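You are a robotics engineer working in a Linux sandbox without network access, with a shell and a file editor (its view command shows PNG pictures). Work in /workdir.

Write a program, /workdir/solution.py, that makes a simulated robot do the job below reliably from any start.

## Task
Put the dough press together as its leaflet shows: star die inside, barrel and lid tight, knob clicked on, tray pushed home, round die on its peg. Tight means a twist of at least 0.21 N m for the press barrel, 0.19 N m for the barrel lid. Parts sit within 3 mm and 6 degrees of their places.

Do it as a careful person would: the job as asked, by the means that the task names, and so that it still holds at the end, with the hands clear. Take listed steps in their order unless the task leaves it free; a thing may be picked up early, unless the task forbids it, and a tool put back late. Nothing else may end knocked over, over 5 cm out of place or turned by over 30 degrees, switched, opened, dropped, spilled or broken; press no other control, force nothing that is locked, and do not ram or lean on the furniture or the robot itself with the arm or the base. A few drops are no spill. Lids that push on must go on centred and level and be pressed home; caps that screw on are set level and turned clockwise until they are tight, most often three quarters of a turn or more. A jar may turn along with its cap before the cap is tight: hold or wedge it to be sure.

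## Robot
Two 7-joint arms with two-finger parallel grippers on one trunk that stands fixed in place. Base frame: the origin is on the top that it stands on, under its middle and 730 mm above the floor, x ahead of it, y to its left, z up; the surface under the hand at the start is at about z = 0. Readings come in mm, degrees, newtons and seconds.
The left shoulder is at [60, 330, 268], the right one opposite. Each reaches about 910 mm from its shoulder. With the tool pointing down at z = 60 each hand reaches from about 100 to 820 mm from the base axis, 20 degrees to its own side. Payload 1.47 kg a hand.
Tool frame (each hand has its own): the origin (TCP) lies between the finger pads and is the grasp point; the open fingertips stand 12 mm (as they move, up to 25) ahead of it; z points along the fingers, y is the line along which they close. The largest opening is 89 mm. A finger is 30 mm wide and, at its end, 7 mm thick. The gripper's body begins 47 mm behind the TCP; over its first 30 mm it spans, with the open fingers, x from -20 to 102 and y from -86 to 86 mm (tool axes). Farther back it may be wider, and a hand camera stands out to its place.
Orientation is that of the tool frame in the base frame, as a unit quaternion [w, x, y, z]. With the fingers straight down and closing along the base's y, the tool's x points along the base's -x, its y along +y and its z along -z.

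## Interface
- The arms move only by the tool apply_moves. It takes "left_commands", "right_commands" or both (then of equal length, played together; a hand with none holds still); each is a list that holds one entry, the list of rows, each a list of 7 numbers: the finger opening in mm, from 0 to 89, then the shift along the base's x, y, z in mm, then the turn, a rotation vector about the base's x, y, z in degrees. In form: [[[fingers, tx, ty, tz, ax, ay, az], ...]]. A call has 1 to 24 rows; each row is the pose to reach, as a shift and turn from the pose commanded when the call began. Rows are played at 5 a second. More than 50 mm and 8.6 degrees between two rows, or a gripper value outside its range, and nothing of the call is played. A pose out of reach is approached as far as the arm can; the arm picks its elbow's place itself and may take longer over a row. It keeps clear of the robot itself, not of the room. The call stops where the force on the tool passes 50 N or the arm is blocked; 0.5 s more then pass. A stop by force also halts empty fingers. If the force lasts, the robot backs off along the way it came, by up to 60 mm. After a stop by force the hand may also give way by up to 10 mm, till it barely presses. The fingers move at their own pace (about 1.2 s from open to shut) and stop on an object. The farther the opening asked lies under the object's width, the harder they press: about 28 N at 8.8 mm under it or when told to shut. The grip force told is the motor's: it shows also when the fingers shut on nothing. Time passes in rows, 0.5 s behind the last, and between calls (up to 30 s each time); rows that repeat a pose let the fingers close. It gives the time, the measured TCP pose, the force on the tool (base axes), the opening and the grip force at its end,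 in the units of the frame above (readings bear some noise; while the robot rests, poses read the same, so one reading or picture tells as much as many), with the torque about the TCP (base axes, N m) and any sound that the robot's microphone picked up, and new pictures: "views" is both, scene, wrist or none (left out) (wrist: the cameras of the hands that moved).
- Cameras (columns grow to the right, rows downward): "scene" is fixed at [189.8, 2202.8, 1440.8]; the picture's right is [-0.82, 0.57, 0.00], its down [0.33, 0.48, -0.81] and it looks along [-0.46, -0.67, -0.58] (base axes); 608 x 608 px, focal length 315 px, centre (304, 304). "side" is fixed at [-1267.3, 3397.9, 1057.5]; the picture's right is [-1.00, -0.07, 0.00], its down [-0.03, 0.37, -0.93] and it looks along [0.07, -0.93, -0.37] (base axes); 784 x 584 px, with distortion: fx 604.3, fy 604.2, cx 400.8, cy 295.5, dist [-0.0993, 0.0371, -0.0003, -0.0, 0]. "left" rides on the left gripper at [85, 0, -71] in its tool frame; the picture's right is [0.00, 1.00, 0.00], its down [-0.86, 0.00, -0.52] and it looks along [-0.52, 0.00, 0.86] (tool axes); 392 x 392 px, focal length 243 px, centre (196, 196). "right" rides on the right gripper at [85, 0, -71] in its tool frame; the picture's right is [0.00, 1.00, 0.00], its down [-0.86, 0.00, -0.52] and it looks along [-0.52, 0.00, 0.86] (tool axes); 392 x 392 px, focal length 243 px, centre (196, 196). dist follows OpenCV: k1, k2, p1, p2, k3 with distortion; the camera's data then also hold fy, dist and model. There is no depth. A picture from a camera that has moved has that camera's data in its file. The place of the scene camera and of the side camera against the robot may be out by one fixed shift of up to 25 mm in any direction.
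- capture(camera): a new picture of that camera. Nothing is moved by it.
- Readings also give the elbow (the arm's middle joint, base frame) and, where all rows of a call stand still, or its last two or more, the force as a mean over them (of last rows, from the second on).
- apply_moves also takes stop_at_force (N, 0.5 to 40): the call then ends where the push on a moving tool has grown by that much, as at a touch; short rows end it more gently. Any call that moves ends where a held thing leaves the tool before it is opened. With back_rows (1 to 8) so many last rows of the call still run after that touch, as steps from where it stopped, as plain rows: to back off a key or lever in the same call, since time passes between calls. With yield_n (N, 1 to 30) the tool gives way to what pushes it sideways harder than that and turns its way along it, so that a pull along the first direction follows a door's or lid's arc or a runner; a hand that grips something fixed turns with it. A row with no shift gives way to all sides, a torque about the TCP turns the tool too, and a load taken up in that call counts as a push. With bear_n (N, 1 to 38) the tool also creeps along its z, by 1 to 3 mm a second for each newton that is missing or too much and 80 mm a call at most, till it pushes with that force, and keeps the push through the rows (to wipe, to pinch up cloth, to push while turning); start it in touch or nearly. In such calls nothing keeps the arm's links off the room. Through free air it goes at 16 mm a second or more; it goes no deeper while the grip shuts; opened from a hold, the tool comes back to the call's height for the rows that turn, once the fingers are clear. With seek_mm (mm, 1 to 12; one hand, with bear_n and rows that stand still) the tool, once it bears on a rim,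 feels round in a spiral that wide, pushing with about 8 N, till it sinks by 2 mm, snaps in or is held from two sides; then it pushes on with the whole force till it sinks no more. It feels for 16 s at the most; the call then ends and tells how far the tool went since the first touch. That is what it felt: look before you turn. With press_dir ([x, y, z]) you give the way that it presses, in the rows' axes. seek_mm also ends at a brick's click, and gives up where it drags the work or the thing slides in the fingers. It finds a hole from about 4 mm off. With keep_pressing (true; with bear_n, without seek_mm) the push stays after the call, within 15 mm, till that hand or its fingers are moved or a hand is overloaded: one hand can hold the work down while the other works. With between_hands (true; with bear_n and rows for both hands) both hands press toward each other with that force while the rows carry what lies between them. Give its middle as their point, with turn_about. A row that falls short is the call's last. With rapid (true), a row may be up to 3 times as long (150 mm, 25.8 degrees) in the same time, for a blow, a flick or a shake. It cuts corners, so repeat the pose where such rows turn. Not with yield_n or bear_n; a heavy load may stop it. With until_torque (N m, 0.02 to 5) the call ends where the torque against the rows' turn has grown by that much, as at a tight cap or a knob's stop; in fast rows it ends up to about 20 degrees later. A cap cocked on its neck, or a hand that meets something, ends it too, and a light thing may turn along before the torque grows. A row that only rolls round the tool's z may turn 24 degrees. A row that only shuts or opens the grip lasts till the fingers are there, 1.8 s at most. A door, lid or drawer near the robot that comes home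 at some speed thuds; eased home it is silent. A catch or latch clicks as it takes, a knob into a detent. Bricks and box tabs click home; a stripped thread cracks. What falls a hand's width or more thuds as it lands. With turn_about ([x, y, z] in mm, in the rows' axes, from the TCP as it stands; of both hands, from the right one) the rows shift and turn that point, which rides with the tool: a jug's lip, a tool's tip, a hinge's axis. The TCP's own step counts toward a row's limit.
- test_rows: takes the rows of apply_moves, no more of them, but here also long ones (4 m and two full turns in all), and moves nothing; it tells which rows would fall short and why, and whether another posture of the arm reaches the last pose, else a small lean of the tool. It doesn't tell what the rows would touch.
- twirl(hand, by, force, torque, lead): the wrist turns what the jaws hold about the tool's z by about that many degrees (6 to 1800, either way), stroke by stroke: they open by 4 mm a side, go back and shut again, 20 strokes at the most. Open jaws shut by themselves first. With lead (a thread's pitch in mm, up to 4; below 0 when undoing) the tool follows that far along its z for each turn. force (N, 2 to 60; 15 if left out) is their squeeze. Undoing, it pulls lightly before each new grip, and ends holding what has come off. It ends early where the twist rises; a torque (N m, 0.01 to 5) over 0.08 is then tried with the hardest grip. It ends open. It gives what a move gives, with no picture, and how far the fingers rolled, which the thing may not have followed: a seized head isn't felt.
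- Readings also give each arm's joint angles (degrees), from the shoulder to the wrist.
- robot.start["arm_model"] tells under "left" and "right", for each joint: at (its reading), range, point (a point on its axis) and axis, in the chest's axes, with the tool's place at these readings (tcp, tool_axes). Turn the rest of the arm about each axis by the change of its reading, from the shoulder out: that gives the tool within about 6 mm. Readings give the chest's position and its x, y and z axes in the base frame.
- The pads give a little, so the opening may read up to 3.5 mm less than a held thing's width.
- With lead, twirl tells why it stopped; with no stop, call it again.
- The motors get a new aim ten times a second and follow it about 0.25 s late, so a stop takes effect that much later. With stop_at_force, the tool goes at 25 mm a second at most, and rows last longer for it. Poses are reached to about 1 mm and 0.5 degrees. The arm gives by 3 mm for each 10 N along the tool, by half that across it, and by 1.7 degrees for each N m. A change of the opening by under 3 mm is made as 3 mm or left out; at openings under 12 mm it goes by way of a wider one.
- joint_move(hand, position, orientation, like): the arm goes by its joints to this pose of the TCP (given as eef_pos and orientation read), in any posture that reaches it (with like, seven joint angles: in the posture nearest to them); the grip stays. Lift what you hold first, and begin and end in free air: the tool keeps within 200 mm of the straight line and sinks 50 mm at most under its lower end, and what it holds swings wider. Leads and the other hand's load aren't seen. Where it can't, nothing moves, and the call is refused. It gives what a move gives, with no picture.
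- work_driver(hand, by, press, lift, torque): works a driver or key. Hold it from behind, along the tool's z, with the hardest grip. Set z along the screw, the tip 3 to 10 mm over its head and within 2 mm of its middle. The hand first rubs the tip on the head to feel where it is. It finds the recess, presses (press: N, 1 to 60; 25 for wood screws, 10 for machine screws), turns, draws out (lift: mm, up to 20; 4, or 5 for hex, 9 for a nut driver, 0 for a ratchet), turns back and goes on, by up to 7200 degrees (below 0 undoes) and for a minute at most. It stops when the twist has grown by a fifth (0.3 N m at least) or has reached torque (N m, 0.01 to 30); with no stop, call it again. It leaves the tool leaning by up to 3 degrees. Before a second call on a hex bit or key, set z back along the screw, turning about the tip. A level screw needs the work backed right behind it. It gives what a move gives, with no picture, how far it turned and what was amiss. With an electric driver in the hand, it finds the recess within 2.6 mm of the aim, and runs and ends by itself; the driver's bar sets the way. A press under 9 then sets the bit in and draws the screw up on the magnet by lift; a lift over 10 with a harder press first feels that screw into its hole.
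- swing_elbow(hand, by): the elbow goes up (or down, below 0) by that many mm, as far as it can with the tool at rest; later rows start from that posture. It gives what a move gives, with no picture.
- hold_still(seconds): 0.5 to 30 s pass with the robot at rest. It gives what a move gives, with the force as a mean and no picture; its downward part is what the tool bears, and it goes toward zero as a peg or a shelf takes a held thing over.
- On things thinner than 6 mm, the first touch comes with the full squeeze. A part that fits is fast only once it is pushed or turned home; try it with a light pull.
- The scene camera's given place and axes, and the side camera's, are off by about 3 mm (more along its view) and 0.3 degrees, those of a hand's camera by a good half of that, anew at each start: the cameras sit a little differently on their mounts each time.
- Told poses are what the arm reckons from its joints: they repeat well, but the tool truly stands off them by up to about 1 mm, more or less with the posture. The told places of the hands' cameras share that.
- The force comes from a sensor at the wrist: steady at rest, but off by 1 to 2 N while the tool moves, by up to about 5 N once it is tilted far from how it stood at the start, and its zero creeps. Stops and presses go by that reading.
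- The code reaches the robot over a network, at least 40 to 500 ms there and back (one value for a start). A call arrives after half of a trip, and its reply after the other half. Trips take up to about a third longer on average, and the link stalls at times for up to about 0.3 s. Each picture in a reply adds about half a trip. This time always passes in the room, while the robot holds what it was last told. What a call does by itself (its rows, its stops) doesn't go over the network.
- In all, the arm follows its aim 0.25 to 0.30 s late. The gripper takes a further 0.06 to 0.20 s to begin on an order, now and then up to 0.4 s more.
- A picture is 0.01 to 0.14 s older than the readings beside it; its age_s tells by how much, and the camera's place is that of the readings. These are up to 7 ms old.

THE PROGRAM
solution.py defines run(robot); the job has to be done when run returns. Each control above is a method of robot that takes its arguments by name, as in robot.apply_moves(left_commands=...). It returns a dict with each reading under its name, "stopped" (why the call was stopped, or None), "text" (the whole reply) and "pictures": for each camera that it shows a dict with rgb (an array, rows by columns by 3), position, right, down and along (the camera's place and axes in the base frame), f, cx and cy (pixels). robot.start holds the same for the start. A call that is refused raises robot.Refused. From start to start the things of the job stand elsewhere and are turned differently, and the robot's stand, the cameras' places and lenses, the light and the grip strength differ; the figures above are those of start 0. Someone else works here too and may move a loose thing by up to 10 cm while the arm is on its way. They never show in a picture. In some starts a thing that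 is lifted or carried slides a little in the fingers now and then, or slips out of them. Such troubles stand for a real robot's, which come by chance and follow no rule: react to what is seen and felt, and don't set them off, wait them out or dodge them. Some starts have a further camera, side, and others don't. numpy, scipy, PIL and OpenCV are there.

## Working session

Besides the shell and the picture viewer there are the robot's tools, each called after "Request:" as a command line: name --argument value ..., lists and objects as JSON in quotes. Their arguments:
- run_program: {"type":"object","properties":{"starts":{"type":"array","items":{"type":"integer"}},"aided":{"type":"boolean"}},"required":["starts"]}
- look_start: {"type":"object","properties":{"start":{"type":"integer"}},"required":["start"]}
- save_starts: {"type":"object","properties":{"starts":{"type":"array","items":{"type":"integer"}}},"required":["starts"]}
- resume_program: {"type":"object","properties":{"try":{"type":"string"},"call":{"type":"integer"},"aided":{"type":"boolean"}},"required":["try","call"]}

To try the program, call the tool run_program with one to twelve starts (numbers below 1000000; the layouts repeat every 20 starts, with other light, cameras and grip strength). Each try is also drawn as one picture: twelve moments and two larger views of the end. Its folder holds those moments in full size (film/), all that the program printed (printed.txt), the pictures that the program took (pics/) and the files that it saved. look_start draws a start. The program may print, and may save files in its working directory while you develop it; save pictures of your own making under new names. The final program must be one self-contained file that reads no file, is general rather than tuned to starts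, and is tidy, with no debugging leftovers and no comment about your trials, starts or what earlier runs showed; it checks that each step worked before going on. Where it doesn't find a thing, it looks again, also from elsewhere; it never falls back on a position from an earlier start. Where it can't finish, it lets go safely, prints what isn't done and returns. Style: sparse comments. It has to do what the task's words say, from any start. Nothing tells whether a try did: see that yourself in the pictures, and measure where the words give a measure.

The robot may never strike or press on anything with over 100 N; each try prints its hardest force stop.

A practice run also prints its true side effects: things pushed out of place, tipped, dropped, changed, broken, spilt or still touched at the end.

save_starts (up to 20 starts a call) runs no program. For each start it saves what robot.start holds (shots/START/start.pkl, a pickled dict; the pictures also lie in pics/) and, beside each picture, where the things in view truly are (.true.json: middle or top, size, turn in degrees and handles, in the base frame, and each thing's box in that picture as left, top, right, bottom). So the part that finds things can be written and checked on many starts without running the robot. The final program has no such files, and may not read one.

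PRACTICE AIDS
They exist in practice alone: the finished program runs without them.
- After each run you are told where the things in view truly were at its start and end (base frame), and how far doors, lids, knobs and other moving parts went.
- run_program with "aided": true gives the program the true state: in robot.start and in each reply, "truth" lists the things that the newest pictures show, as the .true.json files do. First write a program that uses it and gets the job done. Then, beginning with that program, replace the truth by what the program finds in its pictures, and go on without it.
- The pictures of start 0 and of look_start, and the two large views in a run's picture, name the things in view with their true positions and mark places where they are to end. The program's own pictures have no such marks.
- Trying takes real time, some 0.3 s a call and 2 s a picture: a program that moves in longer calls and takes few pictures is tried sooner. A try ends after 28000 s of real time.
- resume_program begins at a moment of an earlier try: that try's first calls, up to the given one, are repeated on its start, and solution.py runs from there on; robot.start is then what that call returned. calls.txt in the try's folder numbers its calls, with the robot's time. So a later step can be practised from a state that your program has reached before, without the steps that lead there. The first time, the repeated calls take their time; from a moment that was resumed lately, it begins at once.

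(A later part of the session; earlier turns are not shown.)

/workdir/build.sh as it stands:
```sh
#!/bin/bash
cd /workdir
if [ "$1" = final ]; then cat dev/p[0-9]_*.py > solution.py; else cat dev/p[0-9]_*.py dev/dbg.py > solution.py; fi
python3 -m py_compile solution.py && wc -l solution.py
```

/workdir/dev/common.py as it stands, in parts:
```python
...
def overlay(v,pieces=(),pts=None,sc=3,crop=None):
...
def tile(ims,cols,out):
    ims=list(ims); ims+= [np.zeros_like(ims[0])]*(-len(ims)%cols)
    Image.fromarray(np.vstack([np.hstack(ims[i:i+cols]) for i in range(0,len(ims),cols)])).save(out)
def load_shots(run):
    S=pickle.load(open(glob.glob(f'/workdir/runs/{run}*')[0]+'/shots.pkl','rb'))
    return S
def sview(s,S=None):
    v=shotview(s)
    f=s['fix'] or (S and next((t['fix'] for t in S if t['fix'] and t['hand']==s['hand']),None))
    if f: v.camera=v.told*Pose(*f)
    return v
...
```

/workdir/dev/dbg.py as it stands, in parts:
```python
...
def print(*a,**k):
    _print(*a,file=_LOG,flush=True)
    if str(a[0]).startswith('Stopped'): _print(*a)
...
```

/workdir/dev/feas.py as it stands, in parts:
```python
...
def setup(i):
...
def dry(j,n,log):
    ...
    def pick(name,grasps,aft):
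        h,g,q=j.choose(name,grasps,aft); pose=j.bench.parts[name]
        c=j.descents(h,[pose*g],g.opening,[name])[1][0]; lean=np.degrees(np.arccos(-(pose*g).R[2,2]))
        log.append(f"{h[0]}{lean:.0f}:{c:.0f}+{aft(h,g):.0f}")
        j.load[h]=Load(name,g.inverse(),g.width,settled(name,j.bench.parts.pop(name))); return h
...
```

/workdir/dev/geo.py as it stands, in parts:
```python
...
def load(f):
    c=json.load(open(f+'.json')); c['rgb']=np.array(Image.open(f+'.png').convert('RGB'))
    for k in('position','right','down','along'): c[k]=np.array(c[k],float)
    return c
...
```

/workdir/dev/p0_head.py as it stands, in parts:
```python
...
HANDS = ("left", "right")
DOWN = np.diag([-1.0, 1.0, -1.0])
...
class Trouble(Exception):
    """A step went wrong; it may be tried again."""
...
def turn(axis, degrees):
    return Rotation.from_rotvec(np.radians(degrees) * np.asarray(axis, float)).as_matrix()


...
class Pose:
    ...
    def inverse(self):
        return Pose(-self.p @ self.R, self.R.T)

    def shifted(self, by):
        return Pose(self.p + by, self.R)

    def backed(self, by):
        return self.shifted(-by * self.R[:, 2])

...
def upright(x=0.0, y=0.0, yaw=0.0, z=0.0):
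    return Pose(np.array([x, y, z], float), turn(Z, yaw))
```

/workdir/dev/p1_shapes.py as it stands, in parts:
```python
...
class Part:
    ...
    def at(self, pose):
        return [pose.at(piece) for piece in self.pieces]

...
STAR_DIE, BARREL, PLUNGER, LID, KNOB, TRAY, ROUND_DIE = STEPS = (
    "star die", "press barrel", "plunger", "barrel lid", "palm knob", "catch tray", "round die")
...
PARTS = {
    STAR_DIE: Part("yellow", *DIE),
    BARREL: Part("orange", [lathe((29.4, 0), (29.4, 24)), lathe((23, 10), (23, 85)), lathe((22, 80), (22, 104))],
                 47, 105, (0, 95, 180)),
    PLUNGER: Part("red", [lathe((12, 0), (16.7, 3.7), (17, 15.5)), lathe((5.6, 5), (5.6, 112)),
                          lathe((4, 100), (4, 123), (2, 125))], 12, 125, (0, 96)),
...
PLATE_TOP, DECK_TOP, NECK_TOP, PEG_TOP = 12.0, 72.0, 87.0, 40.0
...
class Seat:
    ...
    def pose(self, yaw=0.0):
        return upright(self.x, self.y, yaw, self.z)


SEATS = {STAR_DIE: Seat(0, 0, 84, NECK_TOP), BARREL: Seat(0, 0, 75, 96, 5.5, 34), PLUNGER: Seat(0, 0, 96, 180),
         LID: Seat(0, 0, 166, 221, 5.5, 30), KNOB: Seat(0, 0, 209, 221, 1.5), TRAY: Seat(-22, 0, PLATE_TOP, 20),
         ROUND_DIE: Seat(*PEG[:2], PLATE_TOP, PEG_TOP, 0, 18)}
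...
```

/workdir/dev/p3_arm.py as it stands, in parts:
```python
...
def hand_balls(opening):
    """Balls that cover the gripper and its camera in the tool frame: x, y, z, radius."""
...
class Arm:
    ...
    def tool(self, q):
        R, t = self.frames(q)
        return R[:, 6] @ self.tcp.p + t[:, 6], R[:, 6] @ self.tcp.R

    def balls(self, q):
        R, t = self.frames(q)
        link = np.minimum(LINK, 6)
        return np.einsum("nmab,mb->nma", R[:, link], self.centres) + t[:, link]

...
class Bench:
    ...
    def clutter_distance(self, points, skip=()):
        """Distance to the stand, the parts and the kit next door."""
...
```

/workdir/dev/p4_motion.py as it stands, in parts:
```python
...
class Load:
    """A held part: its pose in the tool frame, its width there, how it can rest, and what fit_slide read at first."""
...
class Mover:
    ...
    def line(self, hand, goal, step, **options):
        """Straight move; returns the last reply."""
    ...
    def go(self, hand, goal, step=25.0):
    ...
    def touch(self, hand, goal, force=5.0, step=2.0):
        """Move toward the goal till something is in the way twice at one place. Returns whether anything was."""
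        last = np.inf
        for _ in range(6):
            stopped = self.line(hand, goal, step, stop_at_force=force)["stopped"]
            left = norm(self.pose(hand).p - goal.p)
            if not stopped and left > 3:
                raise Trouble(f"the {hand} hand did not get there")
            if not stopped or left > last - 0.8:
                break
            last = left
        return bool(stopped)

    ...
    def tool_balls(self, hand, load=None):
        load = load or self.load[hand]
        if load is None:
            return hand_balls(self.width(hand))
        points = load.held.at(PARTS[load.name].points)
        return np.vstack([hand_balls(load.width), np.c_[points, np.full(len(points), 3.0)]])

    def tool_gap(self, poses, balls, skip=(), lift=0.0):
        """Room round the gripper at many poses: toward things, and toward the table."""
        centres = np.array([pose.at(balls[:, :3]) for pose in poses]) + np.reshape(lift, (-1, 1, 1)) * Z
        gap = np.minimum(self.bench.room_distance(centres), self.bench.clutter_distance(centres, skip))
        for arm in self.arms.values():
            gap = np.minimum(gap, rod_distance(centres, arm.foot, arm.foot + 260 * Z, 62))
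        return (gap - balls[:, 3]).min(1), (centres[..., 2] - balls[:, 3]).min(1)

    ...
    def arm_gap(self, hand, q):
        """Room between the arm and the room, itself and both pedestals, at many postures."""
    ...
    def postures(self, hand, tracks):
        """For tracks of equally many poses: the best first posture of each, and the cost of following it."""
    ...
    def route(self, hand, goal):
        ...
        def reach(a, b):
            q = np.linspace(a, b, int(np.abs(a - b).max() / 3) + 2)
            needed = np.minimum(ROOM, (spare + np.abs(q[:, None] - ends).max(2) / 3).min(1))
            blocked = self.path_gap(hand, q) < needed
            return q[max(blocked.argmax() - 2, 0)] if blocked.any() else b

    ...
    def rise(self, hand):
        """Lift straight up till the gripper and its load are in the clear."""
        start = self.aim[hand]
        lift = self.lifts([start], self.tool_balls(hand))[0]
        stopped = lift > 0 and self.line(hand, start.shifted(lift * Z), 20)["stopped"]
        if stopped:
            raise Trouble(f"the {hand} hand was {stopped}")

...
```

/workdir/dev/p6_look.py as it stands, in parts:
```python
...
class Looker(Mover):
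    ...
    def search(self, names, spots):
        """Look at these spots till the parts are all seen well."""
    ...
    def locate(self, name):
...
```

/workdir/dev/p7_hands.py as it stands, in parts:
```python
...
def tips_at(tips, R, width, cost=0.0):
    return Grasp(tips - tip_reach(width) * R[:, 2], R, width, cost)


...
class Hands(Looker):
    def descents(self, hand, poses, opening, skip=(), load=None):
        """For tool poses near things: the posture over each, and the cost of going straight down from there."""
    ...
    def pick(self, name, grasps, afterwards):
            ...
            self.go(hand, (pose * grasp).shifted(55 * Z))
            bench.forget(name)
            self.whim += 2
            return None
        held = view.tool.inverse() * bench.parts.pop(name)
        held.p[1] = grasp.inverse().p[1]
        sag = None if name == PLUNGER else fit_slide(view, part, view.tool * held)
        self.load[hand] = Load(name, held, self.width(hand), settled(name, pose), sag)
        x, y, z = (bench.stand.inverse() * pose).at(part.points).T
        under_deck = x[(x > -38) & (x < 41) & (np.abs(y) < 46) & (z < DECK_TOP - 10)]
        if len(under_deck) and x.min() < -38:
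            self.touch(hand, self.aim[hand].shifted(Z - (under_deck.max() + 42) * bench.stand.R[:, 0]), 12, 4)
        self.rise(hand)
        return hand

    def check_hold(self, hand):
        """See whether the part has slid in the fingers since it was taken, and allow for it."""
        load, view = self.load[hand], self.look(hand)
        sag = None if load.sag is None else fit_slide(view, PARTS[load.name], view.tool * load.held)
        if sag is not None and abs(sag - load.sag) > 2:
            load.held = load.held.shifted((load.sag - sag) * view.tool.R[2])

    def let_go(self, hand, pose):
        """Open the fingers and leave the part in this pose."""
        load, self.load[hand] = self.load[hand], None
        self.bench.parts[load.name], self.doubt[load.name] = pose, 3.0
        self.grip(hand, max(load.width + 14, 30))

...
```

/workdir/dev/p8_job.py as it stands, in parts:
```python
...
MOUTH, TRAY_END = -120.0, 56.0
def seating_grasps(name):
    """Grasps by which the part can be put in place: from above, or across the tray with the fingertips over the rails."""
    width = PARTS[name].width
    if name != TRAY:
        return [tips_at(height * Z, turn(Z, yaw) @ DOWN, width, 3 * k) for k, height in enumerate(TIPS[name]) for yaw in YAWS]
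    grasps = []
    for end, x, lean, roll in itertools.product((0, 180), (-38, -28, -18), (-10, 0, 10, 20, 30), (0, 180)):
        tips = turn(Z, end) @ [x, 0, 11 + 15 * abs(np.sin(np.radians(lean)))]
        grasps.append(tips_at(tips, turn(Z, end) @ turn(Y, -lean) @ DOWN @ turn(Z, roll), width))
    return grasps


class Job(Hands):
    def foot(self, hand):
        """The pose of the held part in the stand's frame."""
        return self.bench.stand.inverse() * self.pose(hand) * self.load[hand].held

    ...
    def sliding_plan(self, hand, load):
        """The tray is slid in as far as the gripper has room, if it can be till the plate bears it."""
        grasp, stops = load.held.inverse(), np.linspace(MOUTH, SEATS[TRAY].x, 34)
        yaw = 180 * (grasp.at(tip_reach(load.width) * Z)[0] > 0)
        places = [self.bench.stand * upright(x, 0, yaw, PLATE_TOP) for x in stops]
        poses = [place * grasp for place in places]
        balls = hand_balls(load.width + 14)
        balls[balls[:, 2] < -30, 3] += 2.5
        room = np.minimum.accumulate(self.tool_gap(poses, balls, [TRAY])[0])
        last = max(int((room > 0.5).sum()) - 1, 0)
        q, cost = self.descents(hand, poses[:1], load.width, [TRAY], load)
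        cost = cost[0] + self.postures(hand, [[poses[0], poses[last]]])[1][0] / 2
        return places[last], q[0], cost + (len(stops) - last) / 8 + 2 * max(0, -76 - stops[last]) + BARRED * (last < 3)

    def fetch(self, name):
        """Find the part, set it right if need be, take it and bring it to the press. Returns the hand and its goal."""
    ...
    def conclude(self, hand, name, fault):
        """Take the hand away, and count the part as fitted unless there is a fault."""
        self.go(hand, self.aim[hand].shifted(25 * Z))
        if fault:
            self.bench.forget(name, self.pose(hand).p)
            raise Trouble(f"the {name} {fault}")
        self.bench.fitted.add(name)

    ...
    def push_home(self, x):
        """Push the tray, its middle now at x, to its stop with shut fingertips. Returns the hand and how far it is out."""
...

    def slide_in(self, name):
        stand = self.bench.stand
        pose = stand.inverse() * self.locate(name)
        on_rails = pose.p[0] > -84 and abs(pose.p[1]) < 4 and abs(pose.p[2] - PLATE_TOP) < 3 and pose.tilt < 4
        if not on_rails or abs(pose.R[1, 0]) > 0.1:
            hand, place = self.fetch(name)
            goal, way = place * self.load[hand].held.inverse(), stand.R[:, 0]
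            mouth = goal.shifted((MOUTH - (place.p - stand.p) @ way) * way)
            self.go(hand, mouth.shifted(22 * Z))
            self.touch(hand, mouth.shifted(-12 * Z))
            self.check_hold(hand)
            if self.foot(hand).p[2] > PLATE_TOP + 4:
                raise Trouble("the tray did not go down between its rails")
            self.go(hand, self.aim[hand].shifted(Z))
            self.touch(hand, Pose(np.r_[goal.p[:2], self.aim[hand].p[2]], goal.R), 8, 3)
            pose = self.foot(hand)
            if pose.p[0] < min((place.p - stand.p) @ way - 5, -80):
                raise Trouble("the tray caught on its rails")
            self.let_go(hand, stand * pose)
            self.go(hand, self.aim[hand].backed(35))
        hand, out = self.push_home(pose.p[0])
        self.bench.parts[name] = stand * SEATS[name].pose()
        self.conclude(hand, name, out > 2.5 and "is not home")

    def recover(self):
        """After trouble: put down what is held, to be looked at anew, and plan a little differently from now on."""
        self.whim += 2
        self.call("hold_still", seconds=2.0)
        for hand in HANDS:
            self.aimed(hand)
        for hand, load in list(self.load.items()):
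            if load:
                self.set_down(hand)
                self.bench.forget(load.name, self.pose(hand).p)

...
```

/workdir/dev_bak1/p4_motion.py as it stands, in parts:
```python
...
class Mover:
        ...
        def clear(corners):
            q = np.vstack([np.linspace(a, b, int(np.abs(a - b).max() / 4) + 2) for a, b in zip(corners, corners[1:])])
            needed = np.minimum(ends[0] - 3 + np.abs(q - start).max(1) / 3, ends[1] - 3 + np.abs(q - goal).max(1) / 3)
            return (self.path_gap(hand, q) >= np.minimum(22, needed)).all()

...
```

```bash
cd /workdir/dev && sed -i 's/(-38, -28, -18)/(-44, -33, -22)/; s/ + 2 \* max(0, -76 - stops\[last\]) + BARRED \* (last < 3)/ + max(0, -72 - stops[last]) + BARRED * (stops[last] < -82)/' p8_job.py && sed -i 's/np.arccos(-(pose\*g).R\[2,2\])/np.arccos(min(1,-(pose*g).R[2,2]))/' feas.py && export OMP_NUM_THREADS=1 OPENBLAS_NUM_THREADS=1; (python3 feas.py 9 10 & python3 feas.py 12 16; wait) | grep -o 'tray.*'; cd .. && ./build.sh; cat > dev/rep.py <<'E'
import sys,glob,re,numpy as np
W=int(sys.argv[2]) if len(sys.argv)>2 else 200
for d in sorted(glob.glob(f'/workdir/runs/{sys.argv[1]}*'),key=lambda d:int(d.split('start')[1])):
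    print('==',d.split('/')[-1]); feet=[]; t=0
    for l in open(d+'/log.txt'):
        l=l.rstrip()
        m=re.search(r'^\d+ t([\d.]+) ',l)
        if m: t=m[1]
        m=re.search(r'^(\d+) shot(\d+) (\w+) (\S+) HELD (.*) off\(tool\) \[(.*)\] tilt (\d+) vs (\d+)',l)
        if m:
            o=np.array(m[6].split(),float)
            if np.abs(o).max()>2.5 or abs(int(m[7])-int(m[8]))>3: print('  held',m[1],'shot',m[2],m[4].split('<')[:2],m[5],o,m[7],m[8])
        elif l.startswith('FEEL'): feet.append('('+l.split()[1]+')')
        elif l.startswith('PUSH'): feet.append('push'+l.split('from')[1].split('cpu')[0])
        elif l.startswith('TROUBLE Awkward') and 'does not stand' in l: pass
        elif re.search('TROUBLE|REFUSED|Error|EXAMINE|MEETING|heard(?!: snap)|out of reach|left the|seek|Stopped|line \d+',l) or ('stopped' in l and 'as much as was asked' not in l and 'rose to the torque' not in l):
            print('  ',re.sub(r' (q|M)\[[^]]*\]|: the force on the tool changed.*asked|; the commanded pose.*','',l)[:W])
        if 'heard: snap' in l: feet.append('snap')
    print('  ',' '.join(feet),'t',t,l)
E
```

```text
tray l30:9+1 down2 l10:2+22 to-75 8s
tray r10:9+15 to-75 10s
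tray l10:2+23 to-78 | die l0:0+12 11s
tray l20:10+33 to-81 | die l0:1+12 14s
1718 solution.py
```

Request:
run_program --starts '[9,12]' --aided true

```text
start 9: the program ran to its end; ended at 848 s after 455 calls; force stops 0; side effects: none; picture: runs/013_start9/film.png
truly, at the start (base frame, mm): star die middle [399.0, 177.0, 6.0], turned 110.0 degrees; plunger middle [468.0, 300.0, 63.0], turned -57.0 degrees; catch tray middle [192.0, 194.0, 13.0], turned -37.0 degrees; press barrel middle [348.0, -325.0, 27.0], turned -69.0 degrees; barrel lid middle [135.0, -26.0, 10.0], turned -168.0 degrees; dough press leaflet middle [568.0, -8.0, 133.0], turned -92.0 degrees
truly, at the end (base frame, mm): plunger middle [319.0, 30.0, 159.0], turned -86.0 degrees; catch tray middle [298.0, 29.0, 25.0], turned -90.0 degrees; round die middle [290.0, -75.0, 18.0], turned 47.0 degrees; press barrel middle [320.0, 30.0, 127.0], turned 138.0 degrees; barrel lid middle [320.0, 30.0, 176.0], turned -120.0 degrees; palm knob middle [319.0, 30.0, 224.0], turned 107.0 degrees

start 12: the program ran to its end; ended at 717 s after 402 calls; force stops 0; side effects: none; picture: runs/013_start12/film.png
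truly, at the start (base frame, mm): plunger middle [332.0, 283.0, 63.0], turned 14.0 degrees; catch tray middle [183.0, 392.0, 13.0], turned -2.0 degrees; press barrel middle [206.0, -333.0, 27.0], turned -50.0 degrees; barrel lid middle [359.0, 114.0, 10.0], turned -62.0 degrees; dough press leaflet middle [524.0, 10.0, 133.0], turned -90.0 degrees; caddy handle middle [360.0, 530.0, 67.0], turned -90.0 degrees; dye pot middle [260.0, 520.0, 29.0], turned -90.0 degrees; pot lid middle [160.0, 520.0, 11.0], turned -90.0 degrees; dye pot middle [260.0, 620.0, 29.0], turned -90.0 degrees
truly, at the end (base frame, mm): plunger middle [270.0, 30.0, 159.0], turned 64.0 degrees; catch tray middle [194.0, 30.0, 25.0], turned 90.0 degrees; press barrel middle [270.0, 30.0, 127.0], turned -123.0 degrees; barrel lid middle [270.0, 30.0, 176.0], turned -127.0 degrees; caddy handle middle [360.0, 530.0, 67.0], turned -90.0 degrees
Stopped, as there was no way to take the catch tray. Not fitted: catch tray, round die.
```

```bash
cd /workdir && wc -l dev/p?_*.py; python3 dev/rep.py 013; tail -60 runs/013_start12/log.txt | sed -E 's/ M\[[^]]*\]//; s/: the force on the tool changed.*//' | cut -c1-230 | head -70
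```

```text
   81 dev/p0_head.py
  123 dev/p1_shapes.py
  115 dev/p2_vision.py
  171 dev/p3_arm.py
  284 dev/p4_motion.py
  165 dev/p5_find.py
  178 dev/p6_look.py
  261 dev/p7_hands.py
  254 dev/p8_job.py
 1632 total
== 013_start9
   TROUBLE Awkward there was no way to take the press barrel
   TROUBLE Awkward there was no way to take the palm knob
  held 298 shot 47 ['check_hold', 'slide_in'] catch tray [ 0.5 -0.5 -5.8] 6 0
   TROUBLE Trouble the right hand did not get there
   304 t605.1 r follow<travel<set_down<recover<fit  p[352.6 -82.2 250.7] tilt9.9 F[ 5.  -7.5 -3.3] w42.4/0.0 like-err25 !! heard: thud | stopped (right hand): the held thing left the tool
   TROUBLE Trouble the catch tray slipped out of the fingers
   EXAMINE catch tray [ 421.9 -304.6   13. ] tilt 0 truth ([422.0, -305.0, 13.0], 0) cpu1.1
  held 342 shot 56 ['check_hold', 'slide_in'] catch tray [ 0.6  0.5 -6.1] 7 1
   TROUBLE Trouble the right hand did not get there
   349 t675.3 r follow<travel<set_down<recover<fit  p[334.3 -65.7 254.8] tilt11.3 F[ 4.9 -5.  -1.9] w41.6/0.0 like-err10 !! heard: thud | stopped (right hand): the held thing left the tool
   TROUBLE Trouble the catch tray slipped out of the fingers
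   EXAMINE catch tray [ 333.3 -297.5   13. ] tilt 0 truth ([333.0, -298.0, 13.0], 0) cpu1.2
  held 395 shot 65 ['check_hold', 'slide_in'] catch tray [ 0.5  0.6 -6.3] 7 0
   (-0.2) (-0.3) (0.0) (0.5) (0.8) snap (0.0) (0.4) push -75.8 out 1.2  (0.5) t 848.4 cpu 40 calls 455
== 013_start12
   103 t155.2 r rise<pick<fetch<lower<screw_on  p[ 439.8 -358.5  167.9] tilt0.2 F[ 0.2 -0.2 -0.1] w32.9/0.0 !! stopped in row 5 (right hand): the held thing left the tool
   TROUBLE Trouble the press barrel slipped out of the fingers
   EXAMINE press barrel [ 443.4 -357.8   52.5] tilt 0 truth ([444.0, -358.0, 53.0], 0) cpu1.9
   EXAMINE palm knob [95.5 -9.1 15. ] tilt 0 truth ([97.0, -10.0, 15.0], 0) cpu1.1
   TROUBLE Awkward there was no way to take the palm knob
  held 307 shot 59 ['check_hold', 'fetch'] palm knob [ 1.2  0.1 -1.2] 4 0
  held 312 shot 60 ['check_hold', 'lower'] palm knob [ 1.  -0.6 -1.1] 4 0
   TROUBLE Awkward there was no way to take the catch tray
   TROUBLE Awkward there was no way to take the catch tray
  held 382 shot 69 ['check_hold', 'fetch'] catch tray [ 0.3 -0.2  4. ] 4 0
  held 387 shot 70 ['check_hold', 'slide_in'] catch tray [ 2.8  0.4 -8. ] 4 1
   TROUBLE Trouble there was no room to push the tray home
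   TROUBLE Awkward there was no way to take the catch tray
   TROUBLE Awkward there was no way to take the catch tray
   TROUBLE Awkward there was no way to take the catch tray
   TROUBLE Awkward there was no way to take the catch tray
   TROUBLE Awkward there was no way to take the catch tray
   TROUBLE Awkward there was no way to take the catch tray
   TROUBLE Awkward there was no way to take the catch tray
   TROUBLE Awkward there was no way to take the catch tray
   TROUBLE Awkward there was no way to take the catch tray
   TROUBLE Awkward there was no way to take the catch tray
   TROUBLE Awkward there was no way to take the catch tray
   TROUBLE Awkward there was no way to take the catch tray
   Stopped, as there was no way to take the catch tray. Not fitted: catch tray, round die.
   (-0.2) (-0.4) (0.1) (0.2) (0.8) snap (-0.3) t 716.5 cpu 39 calls 402
355 t633.8 r follow<travel<set_down<move<straighten  p[426.9 228.9 311.8] tilt28.8 F[0.5 0.2 0.4] w56.0/27.7 q[47, 21, 18, 85, -30, 54, 38] like-err2
356 t635.6 r follow<travel<set_down<move<straighten  p[473.6 -68.7 399.3] tilt48.1 F[0.6 0.5 0.1] w56.0/27.6 q[25, -21, 17, 125, -41, 50, 82] like-err1
357 t636.8 r follow<travel<set_down<move<straighten  p[ 554.7 -339.7  290. ] tilt33.0 F[0.3 0.  0. ] w56.0/27.4 q[4, -15, -1, 134, -28, 35, 95] like-err0
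358 t638.7 r follow<travel<set_down<move<straighten  p[ 441.3 -364.5  109. ] tilt15.0 F[ 0.4 -0.2 -0.2] w56.0/27.6 q[2, -5, -1, 144, -22, 43, 108] like-err1
359 t640.1 r go<set_down<move<straighten<fetch  p[ 440.9 -364.5   53.5] tilt14.9 F[0.5 0.  0. ] w56.0/28.6 q[1, 4, -1, 146, -28, 34, 113]
360 t643.3 r touch<set_down<move<straighten<fetch {'stop_at_force': 5.0} p[ 441.2 -364.7   32.3] tilt14.8 F[0.3 0.  1.1] w56.0/27.8 q[1, 8, -2, 146, -30, 30, 116] !! stopped in row 13 (right hand)
361 t644.6 r touch<set_down<move<straighten<fetch {'stop_at_force': 5.0} p[ 440.9 -365.    31.9] tilt14.9 F[ 0.7 -0.2 -0.1] w56.0/28.1 q[1, 8, -2, 146, -30, 30, 116] !! stopped in row 4 (right hand)
362 t646.8 r grip<let_go<set_down<move<straighten  p[ 440.8 -364.7   31.8] tilt14.9 F[ 0.4 -0.2  0.2] w70.0/0.1 q[1, 8, -2, 146, -30, 30, 116]
363 t648.2 r go<set_down<move<straighten<fetch  p[ 439.9 -352.2   89.2] tilt14.9 F[0.6 0.1 0.1] w70.0/0.0 q[2, -2, 0, 145, -23, 40, 111]
CHOOSE catch tray [ 440. -360.   13.] tilt 0 truth ([440.0, -359.0, 13.0], 0) right n60 cpu1.6
364 t651.0 r follow<travel<pick<fetch<slide_in  p[ 439.2 -400.3  145.1] tilt9.9 F[0.5 0.  0.3] w70.0/0.1 q[-7, -10, 0, 143, -14, 46, 93] like-err1
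365 t652.1 r grip<pick<fetch<slide_in<fit  p[ 439.4 -400.4  145.1] tilt9.7 F[0.5 0.  0.1] w66.8/0.1 q[-6, -10, 0, 143, -13, 47, 93]
367 shot66 right still_there<pick<fetch<slide_in<fit
368 t654.9 r go<pick<fetch<slide_in<fit  p[ 439.9 -399.1   89.7] tilt10.2 F[0.4 0.1 0.3] w66.8/0.1 q[-7, -2, 1, 146, -17, 37, 97]
370 shot67 right still_there<pick<fetch<slide_in<fit
371 t657.2 r go<pick<fetch<slide_in<fit  p[ 440.1 -398.6   84.6] tilt10.1 F[0.5 0.1 0.4] w66.8/0.1 q[-7, -2, 1, 146, -17, 36, 97]
372 t660.1 r touch<close_on<pick<fetch<slide_in {'stop_at_force': 8} p[ 439.8 -398.2   34.7] tilt10.1 F[0.4 0.  0.3] w66.8/0.1 q[-7, 7, 0, 147, -22, 27, 102]
373 t661.7 r grip<close_on<pick<fetch<slide_in  p[ 439.8 -398.2   34.9] tilt10.2 F[0.6 0.1 0.8] w56.0/27.5 q[-7, 7, 0, 147, -22, 27, 102]
375 shot68 right pick<fetch<slide_in<fit
SLIDE 0.8704293421469659
376 t664.6 r rise<pick<fetch<slide_in<fit  p[ 439.7 -398.1  115.1] tilt10.2 F[0.6 0.2 0. ] w56.0/28.0 q[-7, -6, 1, 145, -15, 42, 95]
ROUTE 3 cpu0.2
377 t666.4 r follow<travel<fetch<slide_in<fit  p[ 439.3 -397.9  315.4] tilt10.3 F[ 0.5  0.1 -0.2] w56.0/27.4 q[-6, -19, 1, 122, -10, 76, 88] like-err1
378 t669.1 r follow<travel<fetch<slide_in<fit  p[ 363.9 -113.3  345.5] tilt1.1 F[0.6 0.  0. ] w56.0/28.1 q[33, -19, 2, 117, 0, 84, -9] like-err2
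379 t671.8 r follow<travel<fetch<slide_in<fit  p[108.6  29.9 381.8] tilt10.2 F[ 0.8  0.  -0.2] w56.0/27.9 q[72, -20, 3, 112, 11, 91, -105] like-err3
380 t673.3 r follow<travel<fetch<slide_in<fit  p[109.1  29.8 181.4] tilt10.1 F[0.6 0.  0. ] w56.0/27.8 q[75, -16, 2, 141, 12, 57, -110] like-err2
382 shot69 right check_hold<fetch<slide_in<fit HELD catch tray off(tool) [ 0.3 -0.2  4. ] tilt 4 vs 0
SLIDE 6.14048058767667
383 t676.4 r go<slide_in<fit  p[108.8  29.   73.9] tilt10.1 F[0.6 0.1 0. ] w56.0/27.8 q[76, -2, 3, 148, 17, 37, -116]
384 t680.7 r touch<slide_in<fit {'stop_at_force': 5.0} p[108.9  30.2  45.1] tilt9.6 F[0.7 0.1 0. ] w56.0/27.3 q[76, 3, 4, 149, 18, 32, -117] !! stopped in row 19 (right hand)
385 t682.1 r touch<slide_in<fit {'stop_at_force': 5.0} p[109.   30.4  41.4] tilt9.5 F[ 0.2 -0.2  3.7] w56.0/27.9 q[76, 3, 4, 149, 18, 30, -117]
387 shot70 right check_hold<slide_in<fit HELD catch tray off(tool) [ 2.8  0.4 -8. ] tilt 4 vs 1
SLIDE 7.834855119787592
FOOT catch tray [-119.4    1.2   -5.3] cpu0.0
388 t684.4 r go<slide_in<fit  p[108.7  30.   41.6] tilt9.8 F[0.5 0.5 1.7] w56.0/28.4 q[75, 3, 4, 149, 19, 31, -118]
389 t688.2 r touch<slide_in<fit {'stop_at_force': 8} p[153.   29.9  43.5] tilt9.8 F[-0.9  0.5  5.5] w56.0/28.2 q[71, 5, 1, 146, 17, 33, -123]
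FOOT catch tray [-75.7   0.7  -3.3] cpu0.0
390 t690.0 r grip<let_go<slide_in<fit  p[153.2  29.5  43.6] tilt9.8 F[0.6 0.  0.2] w70.3/0.0 q[71, 5, 1, 146, 17, 33, -123]
391 t691.2 r go<slide_in<fit  p[159.9  29.4  75. ] tilt9.6 F[0.7 0.  0.1] w70.3/0.0 q[70, 0, 0, 145, 15, 39, -121]
TROUBLE Trouble there was no room to push the tray home
TROUBLE Awkward there was no way to take the catch tray
TROUBLE Awkward there was no way to take the catch tray
TROUBLE Awkward there was no way to take the catch tray
TROUBLE Awkward there was no way to take the catch tray
TROUBLE Awkward there was no way to take the catch tray
TROUBLE Awkward there was no way to take the catch tray
TROUBLE Awkward there was no way to take the catch tray
TROUBLE Awkward there was no way to take the catch tray
TROUBLE Awkward there was no way to take the catch tray
TROUBLE Awkward there was no way to take the catch tray
TROUBLE Awkward there was no way to take the catch tray
TROUBLE Awkward there was no way to take the catch tray
Stopped, as there was no way to take the catch tray. Not fitted: catch tray, round die.
398 t710.6 r rise<park<withdraw  p[159.7  29.  210.4] tilt10.2 F[0.7 0.1 0.2] w70.3/0.0 q[68, -15, 1, 135, 11, 64, -116]
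ROUTE 2 cpu0.1
399 t711.7 r follow<park<withdraw  p[159.5  29.2 271.4] tilt10.2 F[0.7 0.1 0.3] w70.3/0.1 q[68, -18, 1, 128, 10, 74, -115] like-err0
400 t713.4 r follow<park<withdraw  p[ 315.8 -122.1  352.9] tilt6.9 F[0.6 0.4 0.4] w70.3/0.0 q[34, -27, 0, 122, 7, 87, -116] like-err0
401 t715.0 r follow<park<withdraw  p[ 325.2 -317.1  424.9] tilt3.5 F[0.5 0.2 0.3] w70.3/0.0 q[0, -36, 0, 116, 3, 101, -118] like-err1
402 t716.5 r follow<park<withdraw  p[ 210.1 -435.3  480.3] tilt0.3 F[0.4 0.2 0. ] w70.3/0.0 q[-36, -45, 0, 110, 0, 115, -120] like-err1
cpu 39 calls 402/workdir/dev/rep.py:16: SyntaxWarning: invalid escape sequence '\d'
  elif re.search('TROUBLE|REFUSED|Error|EXAMINE|MEETING|heard(?!: snap)|out of reach|left the|seek|Stopped|line \d+',l) or ('stopped' in l and 'as much as was asked' not in l and 'rose to the torque' not in l):
```

```bash
cd /workdir && sed -i "s/elif re.search('TROUBLE/elif re.search(r'TROUBLE/" dev/rep.py; grep -n -A32 '^286 ' runs/013_start9/log.txt | sed -E 's/: the force on the tool changed.*//' | cut -c1-330; grep -A22 '^394 \|^392 ' runs/013_start9/log.txt | sed -E 's/: the force on the tool changed.*//' | cut -c1-250
```

```text
291:286 shot45 right pick<fetch<slide_in<fit
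292-SLIDE 1.1869549016327765
293-287 t576.0 r rise<pick<fetch<slide_in<fit  p[167.8 161.7 114.9] tilt10.2 F[-0.2 -0.2 -0.7] M[0.01, -0.02, 0.02] w56.0/28.3 q[30, 31, 53, 107, -22, 64, -141]
294-ROUTE 2 cpu0.3
295-288 t577.9 r follow<travel<fetch<slide_in<fit  p[143.4  89.8 124.4] tilt6.8 F[-0.2 -0.6 -0.5] M[0.08, 0.0, 0.01] w56.0/28.2 q[50, 5, 27, 130, 3, 52, -125] like-err2
296-289 t579.3 r follow<travel<fetch<slide_in<fit  p[160.1  29.5 102.1] tilt10.1 F[-0.4 -0.3 -0.6] M[0.04, -0.02, 0.01] w56.0/27.9 q[68, -4, 2, 144, 14, 44, -120] like-err2
297-291 shot46 right check_hold<fetch<slide_in<fit HELD catch tray off(tool) [-0.4 -0.2 -1. ] tilt 0 vs 0
298-SLIDE 0.6166960753781757
299-292 t582.0 r go<slide_in<fit  p[160.   29.4  69.5] tilt10.0 F[-0.4 -0.3 -0.4] M[0.04, -0.04, 0.01] w56.0/28.2 q[68, 1, 2, 145, 15, 38, -122]
300-293 t585.8 r touch<slide_in<fit {'stop_at_force': 5.0} p[160.3  30.1  44.8] tilt9.5 F[-0.1 -0.2 -0.6] M[0.03, 0.0, 0.01] w56.0/28.1 q[68, 5, 3, 146, 16, 34, -123] !! stopped in row 16 (right hand)
301-294 t587.2 r touch<slide_in<fit {'stop_at_force': 5.0} p[160.3  30.   42.4] tilt10.6 F[-0.2 -0.3 -0.8] M[0.05, 0.0, 0.0] w56.0/28.3 q[68, 6, 3, 145, 17, 34, -124] !! stopped in row 4 (right hand)
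302-295 t588.8 r touch<slide_in<fit {'stop_at_force': 5.0} p[160.3  30.4  40.2] tilt9.9 F[-0.1 -0.4 -0.6] M[0.05, 0.01, 0.01] w56.0/28.3 q[68, 6, 3, 146, 17, 33, -123] !! stopped in row 5 (right hand)
303-296 t590.3 r touch<slide_in<fit {'stop_at_force': 5.0} p[160.3  30.4  37.5] tilt9.8 F[-1.2  0.3  3.3] M[-0.04, -0.22, 0.02] w56.0/27.6 q[68, 6, 3, 146, 17, 32, -123]
304-298 shot47 right check_hold<slide_in<fit HELD catch tray off(tool) [ 0.5 -0.5 -5.8] tilt 6 vs 0
305-SLIDE -3.0652770489256818
306-FOOT catch tray [-119.5    0.9    6.5] cpu0.0
307-299 t592.8 r go<slide_in<fit  p[160.2  30.1  37.4] tilt9.9 F[0.5 0.1 2.6] M[0.01, -0.18, 0.05] w56.0/27.5 q[68, 6, 3, 146, 17, 32, -124]
308-300 t596.7 r touch<slide_in<fit {'stop_at_force': 8} p[203.9  30.5  39.4] tilt9.9 F[-2.7  0.1  7. ] M[-0.03, -0.17, 0.01] w56.0/27.8 q[64, 8, 1, 142, 16, 35, -128]
309-TROUBLE Trouble the right hand did not get there
310-302 t602.6 r rise<travel<set_down<recover<fit  p[204.4  29.9 236.9] tilt10.2 F[-0.3 -0.2 -0.7] M[0.03, -0.02, 0.01] w56.0/27.6 q[61, -12, 2, 128, 10, 69, -121]
311-ROUTE 3 cpu0.1
312-303 t603.8 r follow<travel<set_down<recover<fit  p[204.9  30.2 297.2] tilt10.2 F[-0.1 -0.3 -0.4] M[0.04, 0.0, 0.01] w56.0/28.1 q[61, -14, 2, 120, 10, 79, -120] like-err0
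313-304 t605.1 r follow<travel<set_down<recover<fit  p[352.6 -82.2 250.7] tilt9.9 F[ 5.  -7.5 -3.3] M[0.7, 0.57, -0.12] w42.4/0.0 q[48, -14, -11, 126, 6, 72, -118] like-err25 !! heard: thud | stopped (right hand): the held thing left the tool; the commanded pose is now the measured one
314-TROUBLE Trouble the catch tray slipped out of the fingers
315-306 t609.7 r follow<travel<look_at<hunt<locate  p[ 401.8 -167.4  321.7] tilt30.2 F[-0.1 -1.1 -0.3] M[0.14, -0.01, -0.02] w42.4/0.1 q[8, -14, 0, 118, 28, 88, -116] like-err0
316-307 t611.6 r grip<look_at<hunt<locate<slide_in  p[ 401.9 -166.7  321.8] tilt30.0 F[-0.2 -0.5 -0.1] M[0.08, -0.02, -0.01] w88.4/0.1 q[8, -14, 0, 118, 28, 88, -116]
317-309 shot48 right look_at<hunt<locate<slide_in<fit
318-310 t614.6 r follow<travel<look_at<examine<hunt  p[ 404.1 -296.2  208.5] tilt0.2 F[ 0.2 -0.2 -0.2] M[0.02, 0.03, 0.02] w88.4/0.0 q[7, -23, -1, 143, 0, 60, -149] like-err1
319-312 shot49 right look_at<examine<hunt<locate<slide_in
320-313 t620.1 r follow<travel<look_at<examine<hunt  p[ 441.  -308.7  206.8] tilt0.1 F[-0.1 -0.3 -0.2] M[0.04, -0.01, 0.02] w88.4/0.0 q[-24, -17, 25, 137, 8, 59, 6] like-err0
321-315 shot50 right look_at<examine<hunt<locate<slide_in
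322-316 t624.5 r follow<travel<look_at<examine<hunt  p[ 415.7 -286.7  203.9] tilt0.1 F[-0.5 -0.3 -0.3] M[0.05, -0.05, 0.02] w88.4/0.0 q[6, -20, 1, 141, 0, 59, -103] like-err1
323-318 shot51 right look_at<examine<hunt<locate<slide_in
392 t745.1 l touch<slide_in<fit {'stop_at_force': 5.0} p[159.8  28.8  38.3] tilt9.6 F[ 0.  -0.2 -0.8] M[0.03, 0.02, 0.0] w56.0/27.9 q[65, -3, 3, 157, 18, 31, -128] !! stopped in row 6 (left hand)
393 t746.5 l touch<slide_in<fit {'stop_at_force': 5.0} p[159.6  29.4  36.9] tilt9.6 F[-0.6 -0.1  2.6] M[0.1, -0.2, 0.0] w56.0/27.9 q[65, -2, 3, 157, 18, 30, -128]
395 shot65 left check_hold<slide_in<fit HELD catch tray off(tool) [ 0.5  0.6 -6.3] tilt 7 vs 0
SLIDE -4.413676454393734
FOOT catch tray [-119.6   -0.2    7. ] cpu0.0
396 t749.0 l go<slide_in<fit  p[159.8  29.4  37. ] tilt9.9 F[-0.5 -0.2  0.9] M[0.07, -0.09, 0.0] w56.0/27.4 q[65, -2, 3, 157, 19, 31, -128]
397 t753.0 l touch<slide_in<fit {'stop_at_force': 8} p[203.   28.8  39. ] tilt9.8 F[ 0.  -0.1 -0.7] M[0.02, 0.02, 0.0] w56.0/28.1 q[61, 0, 0, 153, 16, 33, -132] !! stopped in row 16 (left hand)
398 t754.1 l touch<slide_in<fit {'stop_at_force': 8} p[203.5  28.4  38.9] tilt9.5 F[-1.9  0.4  4.3] M[0.05, -0.08, 0.02] w56.0/27.6 q[61, 0, 0, 153, 16, 32, -132]
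FOOT catch tray [-75.8  -1.2   9.2] cpu0.0
399 t756.0 l grip<let_go<slide_in<fit  p[203.5  28.5  38.9] tilt9.5 F[ 0.1  0.1 -0.6] M[-0.02, 0.03, 0.0] w70.4/0.2 q[61, 0, 0, 153, 16, 32, -132]
400 t757.3 l go<slide_in<fit  p[209.9  29.9  71. ] tilt9.8 F[-0.1 -0.1 -0.6] M[0.01, 0.0, -0.01] w70.4/0.0 q[60, -5, 0, 151, 13, 40, -131]
401 t760.5 l rise<travel<push_home<slide_in<fit  p[209.2  30.1 206.6] tilt9.8 F[ 0.   0.  -0.6] M[-0.01, 0.01, 0.0] w70.4/0.0 q[58, -21, 0, 141, 9, 66, -126]
402 t761.6 l follow<travel<push_home<slide_in<fit  p[166.   29.6 156.7] tilt9.8 F[-0.1  0.  -0.9] M[0.01, 0.0, 0.0] w70.4/0.0 q[64, -21, 1, 150, 11, 56, -121] like-err1
403 t763.7 l grip<push_home<slide_in<fit  p[166.1  29.6 156.7] tilt9.8 F[-0.1  0.1 -0.4] M[-0.01, -0.01, 0.0] w0.0/20.0 q[64, -21, 1, 150, 11, 56, -121]
404 t765.4 l go<push_home<slide_in<fit  p[165.9  29.8  81.4] tilt9.9 F[-0.1  0.  -0.6] M[0.0, -0.01, -0.01] w0.0/20.4 q[65, -11, 1, 155, 14, 40, -125]
405 t768.1 l touch<push_home<slide_in<fit {'stop_at_force': 5.0} p[165.4  29.8  46.3] tilt9.9 F[-0.2 -0.2 -0.6] M[0.02, -0.02, 0.0] w0.0/19.4 q[66, -4, 2, 156, 17, 33, -127]
406 t773.1 l touch<push_home<slide_in<fit {'stop_at_force': 8} p[222.4  29.9  41.1] tilt8.9 F[-1.4 -0.1 -0.3] M[0.02, -0.01, 0.0] w0.0/22.1 q[59, -2, 4, 158, -21, 22, -97] !! stopped in row 22 (left hand)
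407 t774.4 l touch<push_home<slide_in<fit {'stop_at_force': 8} p[222.2  29.9  41. ] tilt9.3 F[-1.8  0.1 -0.3] M[-0.03, -0.04, 0.01] w0.0/22.3 q[59, -2, 4, 158, -22, 22, -96] !! stopped in row 3 (left hand)
408 t775.5 l go<push_home<slide_in<fit  p[218.1  29.4  41.2] tilt9.4 F[-0.1  0.3 -0.7] M[-0.04, -0.04, -0.01] w0.0/19.9 q[59, -3, 5, 158, -22, 22, -96]
409 t776.8 l go<feel<push_home<slide_in<fit  p[217.1  30.   84.2] tilt9.4 F[-0.2  0.  -0.8] M[0.0, -0.05, 0.0] w0.0/19.7 q[61, -12, 5, 158, -15, 31, -102]
410 t777.9 l grip<feel<push_home<slide_in<fit  p[217.1  29.9  84.1] tilt9.4 F[-0.2  0.  -0.7] M[0.0, -0.05, -0.01] w0.0/19.9 q[61, -12, 5, 158, -15, 31, -102]
411 t779.0 l go<feel<push_home<slide_in<fit  p[238.4  29.7  79.4] tilt9.8 F[-0.4  0.  -0.4] M[-0.01, -0.07, -0.01] w0.0/19.7 q[59, -9, 3, 156, -17, 29, -103]
412 t782.5 l touch<feel<push_home<slide_in<fit {'stop_at_force': 5.0} p[238.3  29.4  62.2] tilt9.8 F[-0.2  0.   0. ] M[0.01, -0.05, 0.0] w0.0/22.2 q[58, -6, 4, 157, -19, 26, -101] !! stopped in row 14 (left hand)
```

```bash
cd /workdir/dev && cat > t11.py <<'E'
exec(open('/workdir/dev/feas.py').read().split("if __name__")[0])
j=setup(9); S=load_shots('013_start9'); s=S[47]
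j.bench.parts={n:Pose(*p) for n,p in s['parts'].items()}; j.bench.stand=Pose(*s['stand']); j.bench.fitted=set(STEPS[:5])
print({n:p.p for n,p in j.bench.parts.items()})
j.load['right']=Load(TRAY,Pose(*s['load'][1:]),56,upright())
a=np.array([61, -14, 2, 120, 10, 79, -120.]); b=np.array([48, -14, -11, 126, 6, 72, -118.])
for t in np.linspace(0,1.3,14):
    q=a+t*(b-a); P=Pose(*(x[0] for x in j.arms['right'].tool(q))); balls=j.tool_balls('right'); c=P.at(balls[:,:3])
    g=j.bench.clutter_distance(c)-balls[:,3]; k=g.argmin()
    dense=(P*j.load['right'].held).at([[x,y,z] for x in range(-57,58,6) for y in range(-28,29,7) for z in (0,26)])
    print(round(t,1),P.p,g.min().round(1),balls[k],'dense',j.bench.clutter_distance(dense).min().round(1), j.arm_gap('right',q[None]))
E
python3 t11.py; grep -E '^30[2-5]' ../runs/013_start9/calls.txt | cut -c1-400
```

```text
missing palm knob
missing round die
{'round die': array([  68.15, -118.36,    0.  ]), 'star die': array([320.1 ,  29.69,  84.  ]), 'press barrel': array([320.1 ,  29.69,  75.  ]), 'plunger': array([320.1 ,  29.69,  96.  ]), 'barrel lid': array([320.1 ,  29.69, 166.  ]), 'palm knob': array([320.1 ,  29.69, 209.  ])}
0.0 [200.25  31.57 295.67] 20.8 [-99.77 -20.18  17.08   3.  ] dense 20.9 [104.75]
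0.1 [218.07  24.1  292.08] 15.4 [-98.84  23.77  17.22   3.  ] dense 17.3 [101.51]
0.2 [235.44  15.77 288.43] 12.0 [-98.84  23.77  17.22   3.  ] dense 13.9 [98.28]
0.3 [252.3    6.59 284.74] 8.0 [-47.03  25.22  27.52   3.  ] dense 10.4 [95.08]
0.4 [268.63  -3.4  281.  ] 3.8 [-47.03  25.22  27.52   3.  ] dense 6.8 [91.9]
0.5 [284.37 -14.16 277.22] 7.8 [-47.03  25.22  27.52   3.  ] dense 3.9 [88.77]
0.6 [299.49 -25.67 273.39] 12.7 [ 4.97 26.67 36.84  3.  ] dense 10.7 [85.68]
0.7 [313.96 -37.88 269.51] 16.4 [ 4.97 26.67 36.84  3.  ] dense 17.7 [82.64]
0.8 [327.75 -50.77 265.59] 24.4 [12.  31.5 17.5  3.8] dense 28.1 [79.67]
0.9 [340.81 -64.28 261.62] 39.2 [12.  31.5 17.5  3.8] dense 43.7 [76.77]
1.0 [353.13 -78.37 257.62] 56.9 [12.  31.5 17.5  3.8] dense 61.5 [73.94]
1.1 [364.67 -93.01 253.57] 75.9 [12.  31.5 17.5  3.8] dense 79.9 [71.2]
1.2 [ 375.42 -108.15  249.49] 95.3 [12.  31.5 17.5  3.8] dense 96.3 [68.56]
1.3 [ 385.35 -123.74  245.36] 112.1 [ 90.   0. -84.  25.] dense 113.8 [66.01]
302 602.6 s apply_moves
303 603.8 s joint_move
304 605.1 s joint_move
305 607.8 s hold_still
```

```bash
cd /workdir/dev && python3 - <<'E'
s=open('p4_motion.py').read()
s=s.replace('''        """Lift straight up till the gripper and its load are in the clear."""
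        start = self.aim[hand]
''','''        """Lift straight up till the gripper and its load are in the clear; a load under the deck is drawn out first."""
        load, stand = self.load[hand], self.bench.stand
        if load:
            tool = stand.inverse() * self.aim[hand]
            x, y, z = (tool * load.held).at(PARTS[load.name].points).T
            side, under = np.sign(tool.p[0]), x[(np.abs(x - 3) < 41) & (np.abs(y) < 46) & (z < DECK_TOP - 10)]
            if len(under):
                self.touch(hand, self.aim[hand].shifted((46 * side - under[np.argmin(side * under)]) * stand.R[:, 0]), 12, 4)
        start = self.aim[hand]
''')
s=s.replace("(spare + np.abs(q[:, None] - ends).max(2) / 3).min(1)","(spare + 0.7 * np.abs(q[:, None] - ends).max(2)).min(1)")
s=s.replace("if not stopped and left > 3:","if not stopped and left > 5:")
open('p4_motion.py','w').write(s)
s=open('p7_hands.py').read()
a=s.index("        x, y, z = (bench.stand.inverse() * pose)"); b=s.index("        self.rise(hand)\n        return hand")
s=s[:a]+s[b:]
open('p7_hands.py','w').write(s)
s=open('p8_job.py').read()
a=s.index("    def slide_in"); b=s.index("    def recover")
s=s[:a]+'''    def start_tray(self):
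        """Fetch the tray, set its front on the plate and slide it between the rails. Returns how far along it is."""
        (hand, place), stand = self.fetch(TRAY), self.bench.stand
        way = stand.R[:, 0]
        reach = (place.p - stand.p) @ way
        mouth = (place * self.load[hand].held.inverse()).shifted((MOUTH - reach) * way)
        self.go(hand, mouth.shifted(24 * Z))
        self.check_hold(hand)
        for _ in range(4):
            if self.foot(hand).p[2] > PLATE_TOP + 2:
                self.line(hand, self.aim[hand].shifted((PLATE_TOP - 3 - self.foot(hand).p[2]) * Z), 1.5, stop_at_force=4)
        self.touch(hand, self.aim[hand].shifted((reach - MOUTH) * way + Z), 8, 3)
        x = self.foot(hand).p[0]
        if x < min(reach - 5, -80):
            raise Trouble("the tray caught on its rails")
        self.let_go(hand, stand * upright(x, 0, 0, PLATE_TOP))
        self.go(hand, self.aim[hand].backed(35))
        return x

    def slide_in(self, name):
        pose = self.bench.stand.inverse() * self.locate(name)
        x, y, z = pose.p - PLATE_TOP * Z
        on_rails = x > -86 and abs(y) < 4 and abs(z) < 3 and pose.tilt < 4 and abs(pose.R[1, 0]) < 0.1
        hand, out = self.push_home(x if on_rails else self.start_tray())
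        self.bench.parts[name] = self.bench.stand * SEATS[name].pose()
        self.conclude(hand, name, out > 2.5 and "is not home")

'''+s[b:]
open('p8_job.py','w').write(s)
E
cat > t12.py <<'E'
exec(open('/workdir/dev/feas.py').read().split("if __name__")[0])
j=setup(12); j.bench.parts={n:j.bench.stand*SEATS[n].pose() for n in STEPS[:5]}; j.bench.fitted=set(STEPS[:5]); stand=j.bench.stand; x=-76
j.bench.parts[TRAY]=stand*upright(x,0,0,12)
def behind(x, lean, roll):
    R = stand.R @ turn(Y, -lean) @ DOWN
    return tips_at(stand.at([x - TRAY_END, 0, 20]) + 15 * R[:, 0], R @ turn(Z, roll), 0)
for hand, first, last, roll in itertools.product(HANDS, (-10, 0, 10), (10, 20, 27), (0, 180)):
    poses = [behind(*step, roll) for step in np.linspace([x - 12, first], [SEATS[TRAY].x + 5, last], 6)]
    q, cost = j.descents(hand, poses[:1], 0, [TRAY])
    things = j.tool_gap(poses, hand_balls(0)[hand_balls(0)[:, 2] < -15], [TRAY])[0]
    print(hand,first,last,roll,cost,things,j.postures(hand, [poses[::5]])[1])
E
python3 t12.py | head -20
```

```text
missing star die
missing palm knob
missing round die
left -10 10 0 [10.52] [ 13.12   6.98   0.3   -6.83 -14.15 -17.94] [4.52]
left -10 10 180 [200.] [  1.33  -4.1  -11.13 -17.78 -24.08 -30.07] [3.43]
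left -10 20 0 [10.52] [ 13.12   3.7   -6.83 -17.54 -20.   -19.52] [3.98]
left -10 20 180 [200.] [ 1.33 -0.56 -3.58 -5.81 -7.4  -8.47] [2.89]
left -10 27 0 [10.52] [ 13.12   1.33 -11.97 -20.   -19.84 -14.5 ] [7.43]
left -10 27 180 [200.] [ 1.33  1.97  1.92 -1.91 -8.99 -8.12] [6.76]
left 0 10 0 [200.] [ -4.46  -6.83 -10.5  -14.15 -17.54 -17.94] [4.38]
left 0 10 180 [13.09] [  9.55   7.74   0.33  -9.88 -20.01 -30.07] [3.46]
left 0 20 0 [200.] [ -4.46 -10.5  -17.54 -20.   -20.   -19.52] [3.84]
left 0 20 180 [13.09] [ 9.55  5.06  0.93 -1.47 -3.07 -8.47] [2.92]
left 0 27 0 [200.] [ -4.46 -13.06 -20.   -20.   -17.15 -14.5 ] [6.49]
left 0 27 180 [13.09] [  9.55   3.35  -3.77 -10.58 -13.13  -8.12] [5.55]
left 10 10 0 [200.] [-19.83 -19.83 -19.83 -19.83 -19.83 -17.94] [5.42]
left 10 10 180 [200.] [ -2.71  -2.71  -2.5   -1.67 -15.87 -30.07] [4.7]
left 10 20 0 [200.] [-19.83 -20.   -20.   -20.   -20.   -19.52] [5.42]
left 10 20 180 [200.] [ -2.71  -5.53  -8.46 -10.16  -5.45  -8.47] [4.7]
left 10 27 0 [200.] [-19.83 -20.   -21.77 -20.63 -13.02 -14.5 ] [6.32]
```

```bash
cd /workdir/dev && cat > t13.py <<'E'
exec(open('/workdir/dev/common.py').read())
S=load_shots('013_start12'); ims=[]
for s in S:
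    if 'examine' in s['tag'] and 'palm knob' in things(s) and s['pose'][0][0]<250 and abs(s['pose'][0][1])<200:
        v=sview(s); v.rgb=255*(np.clip(v.rgb,0,255)/255)**0.5; ims.append(overlay(v,POST_FOOT,sc=2)); print(s['pose'][0],v.camera.p)
tile(ims[:4],2,'/workdir/v/a.png')
E
python3 t13.py
```

```text
[ 84.    3.9 209. ] [ 28.41  68.93 279.57]
[119.3 -12.  208.2] [203.22 -25.61 278.78]
[115.7   2.5 209.2] [184.38  52.34 279.58]
```

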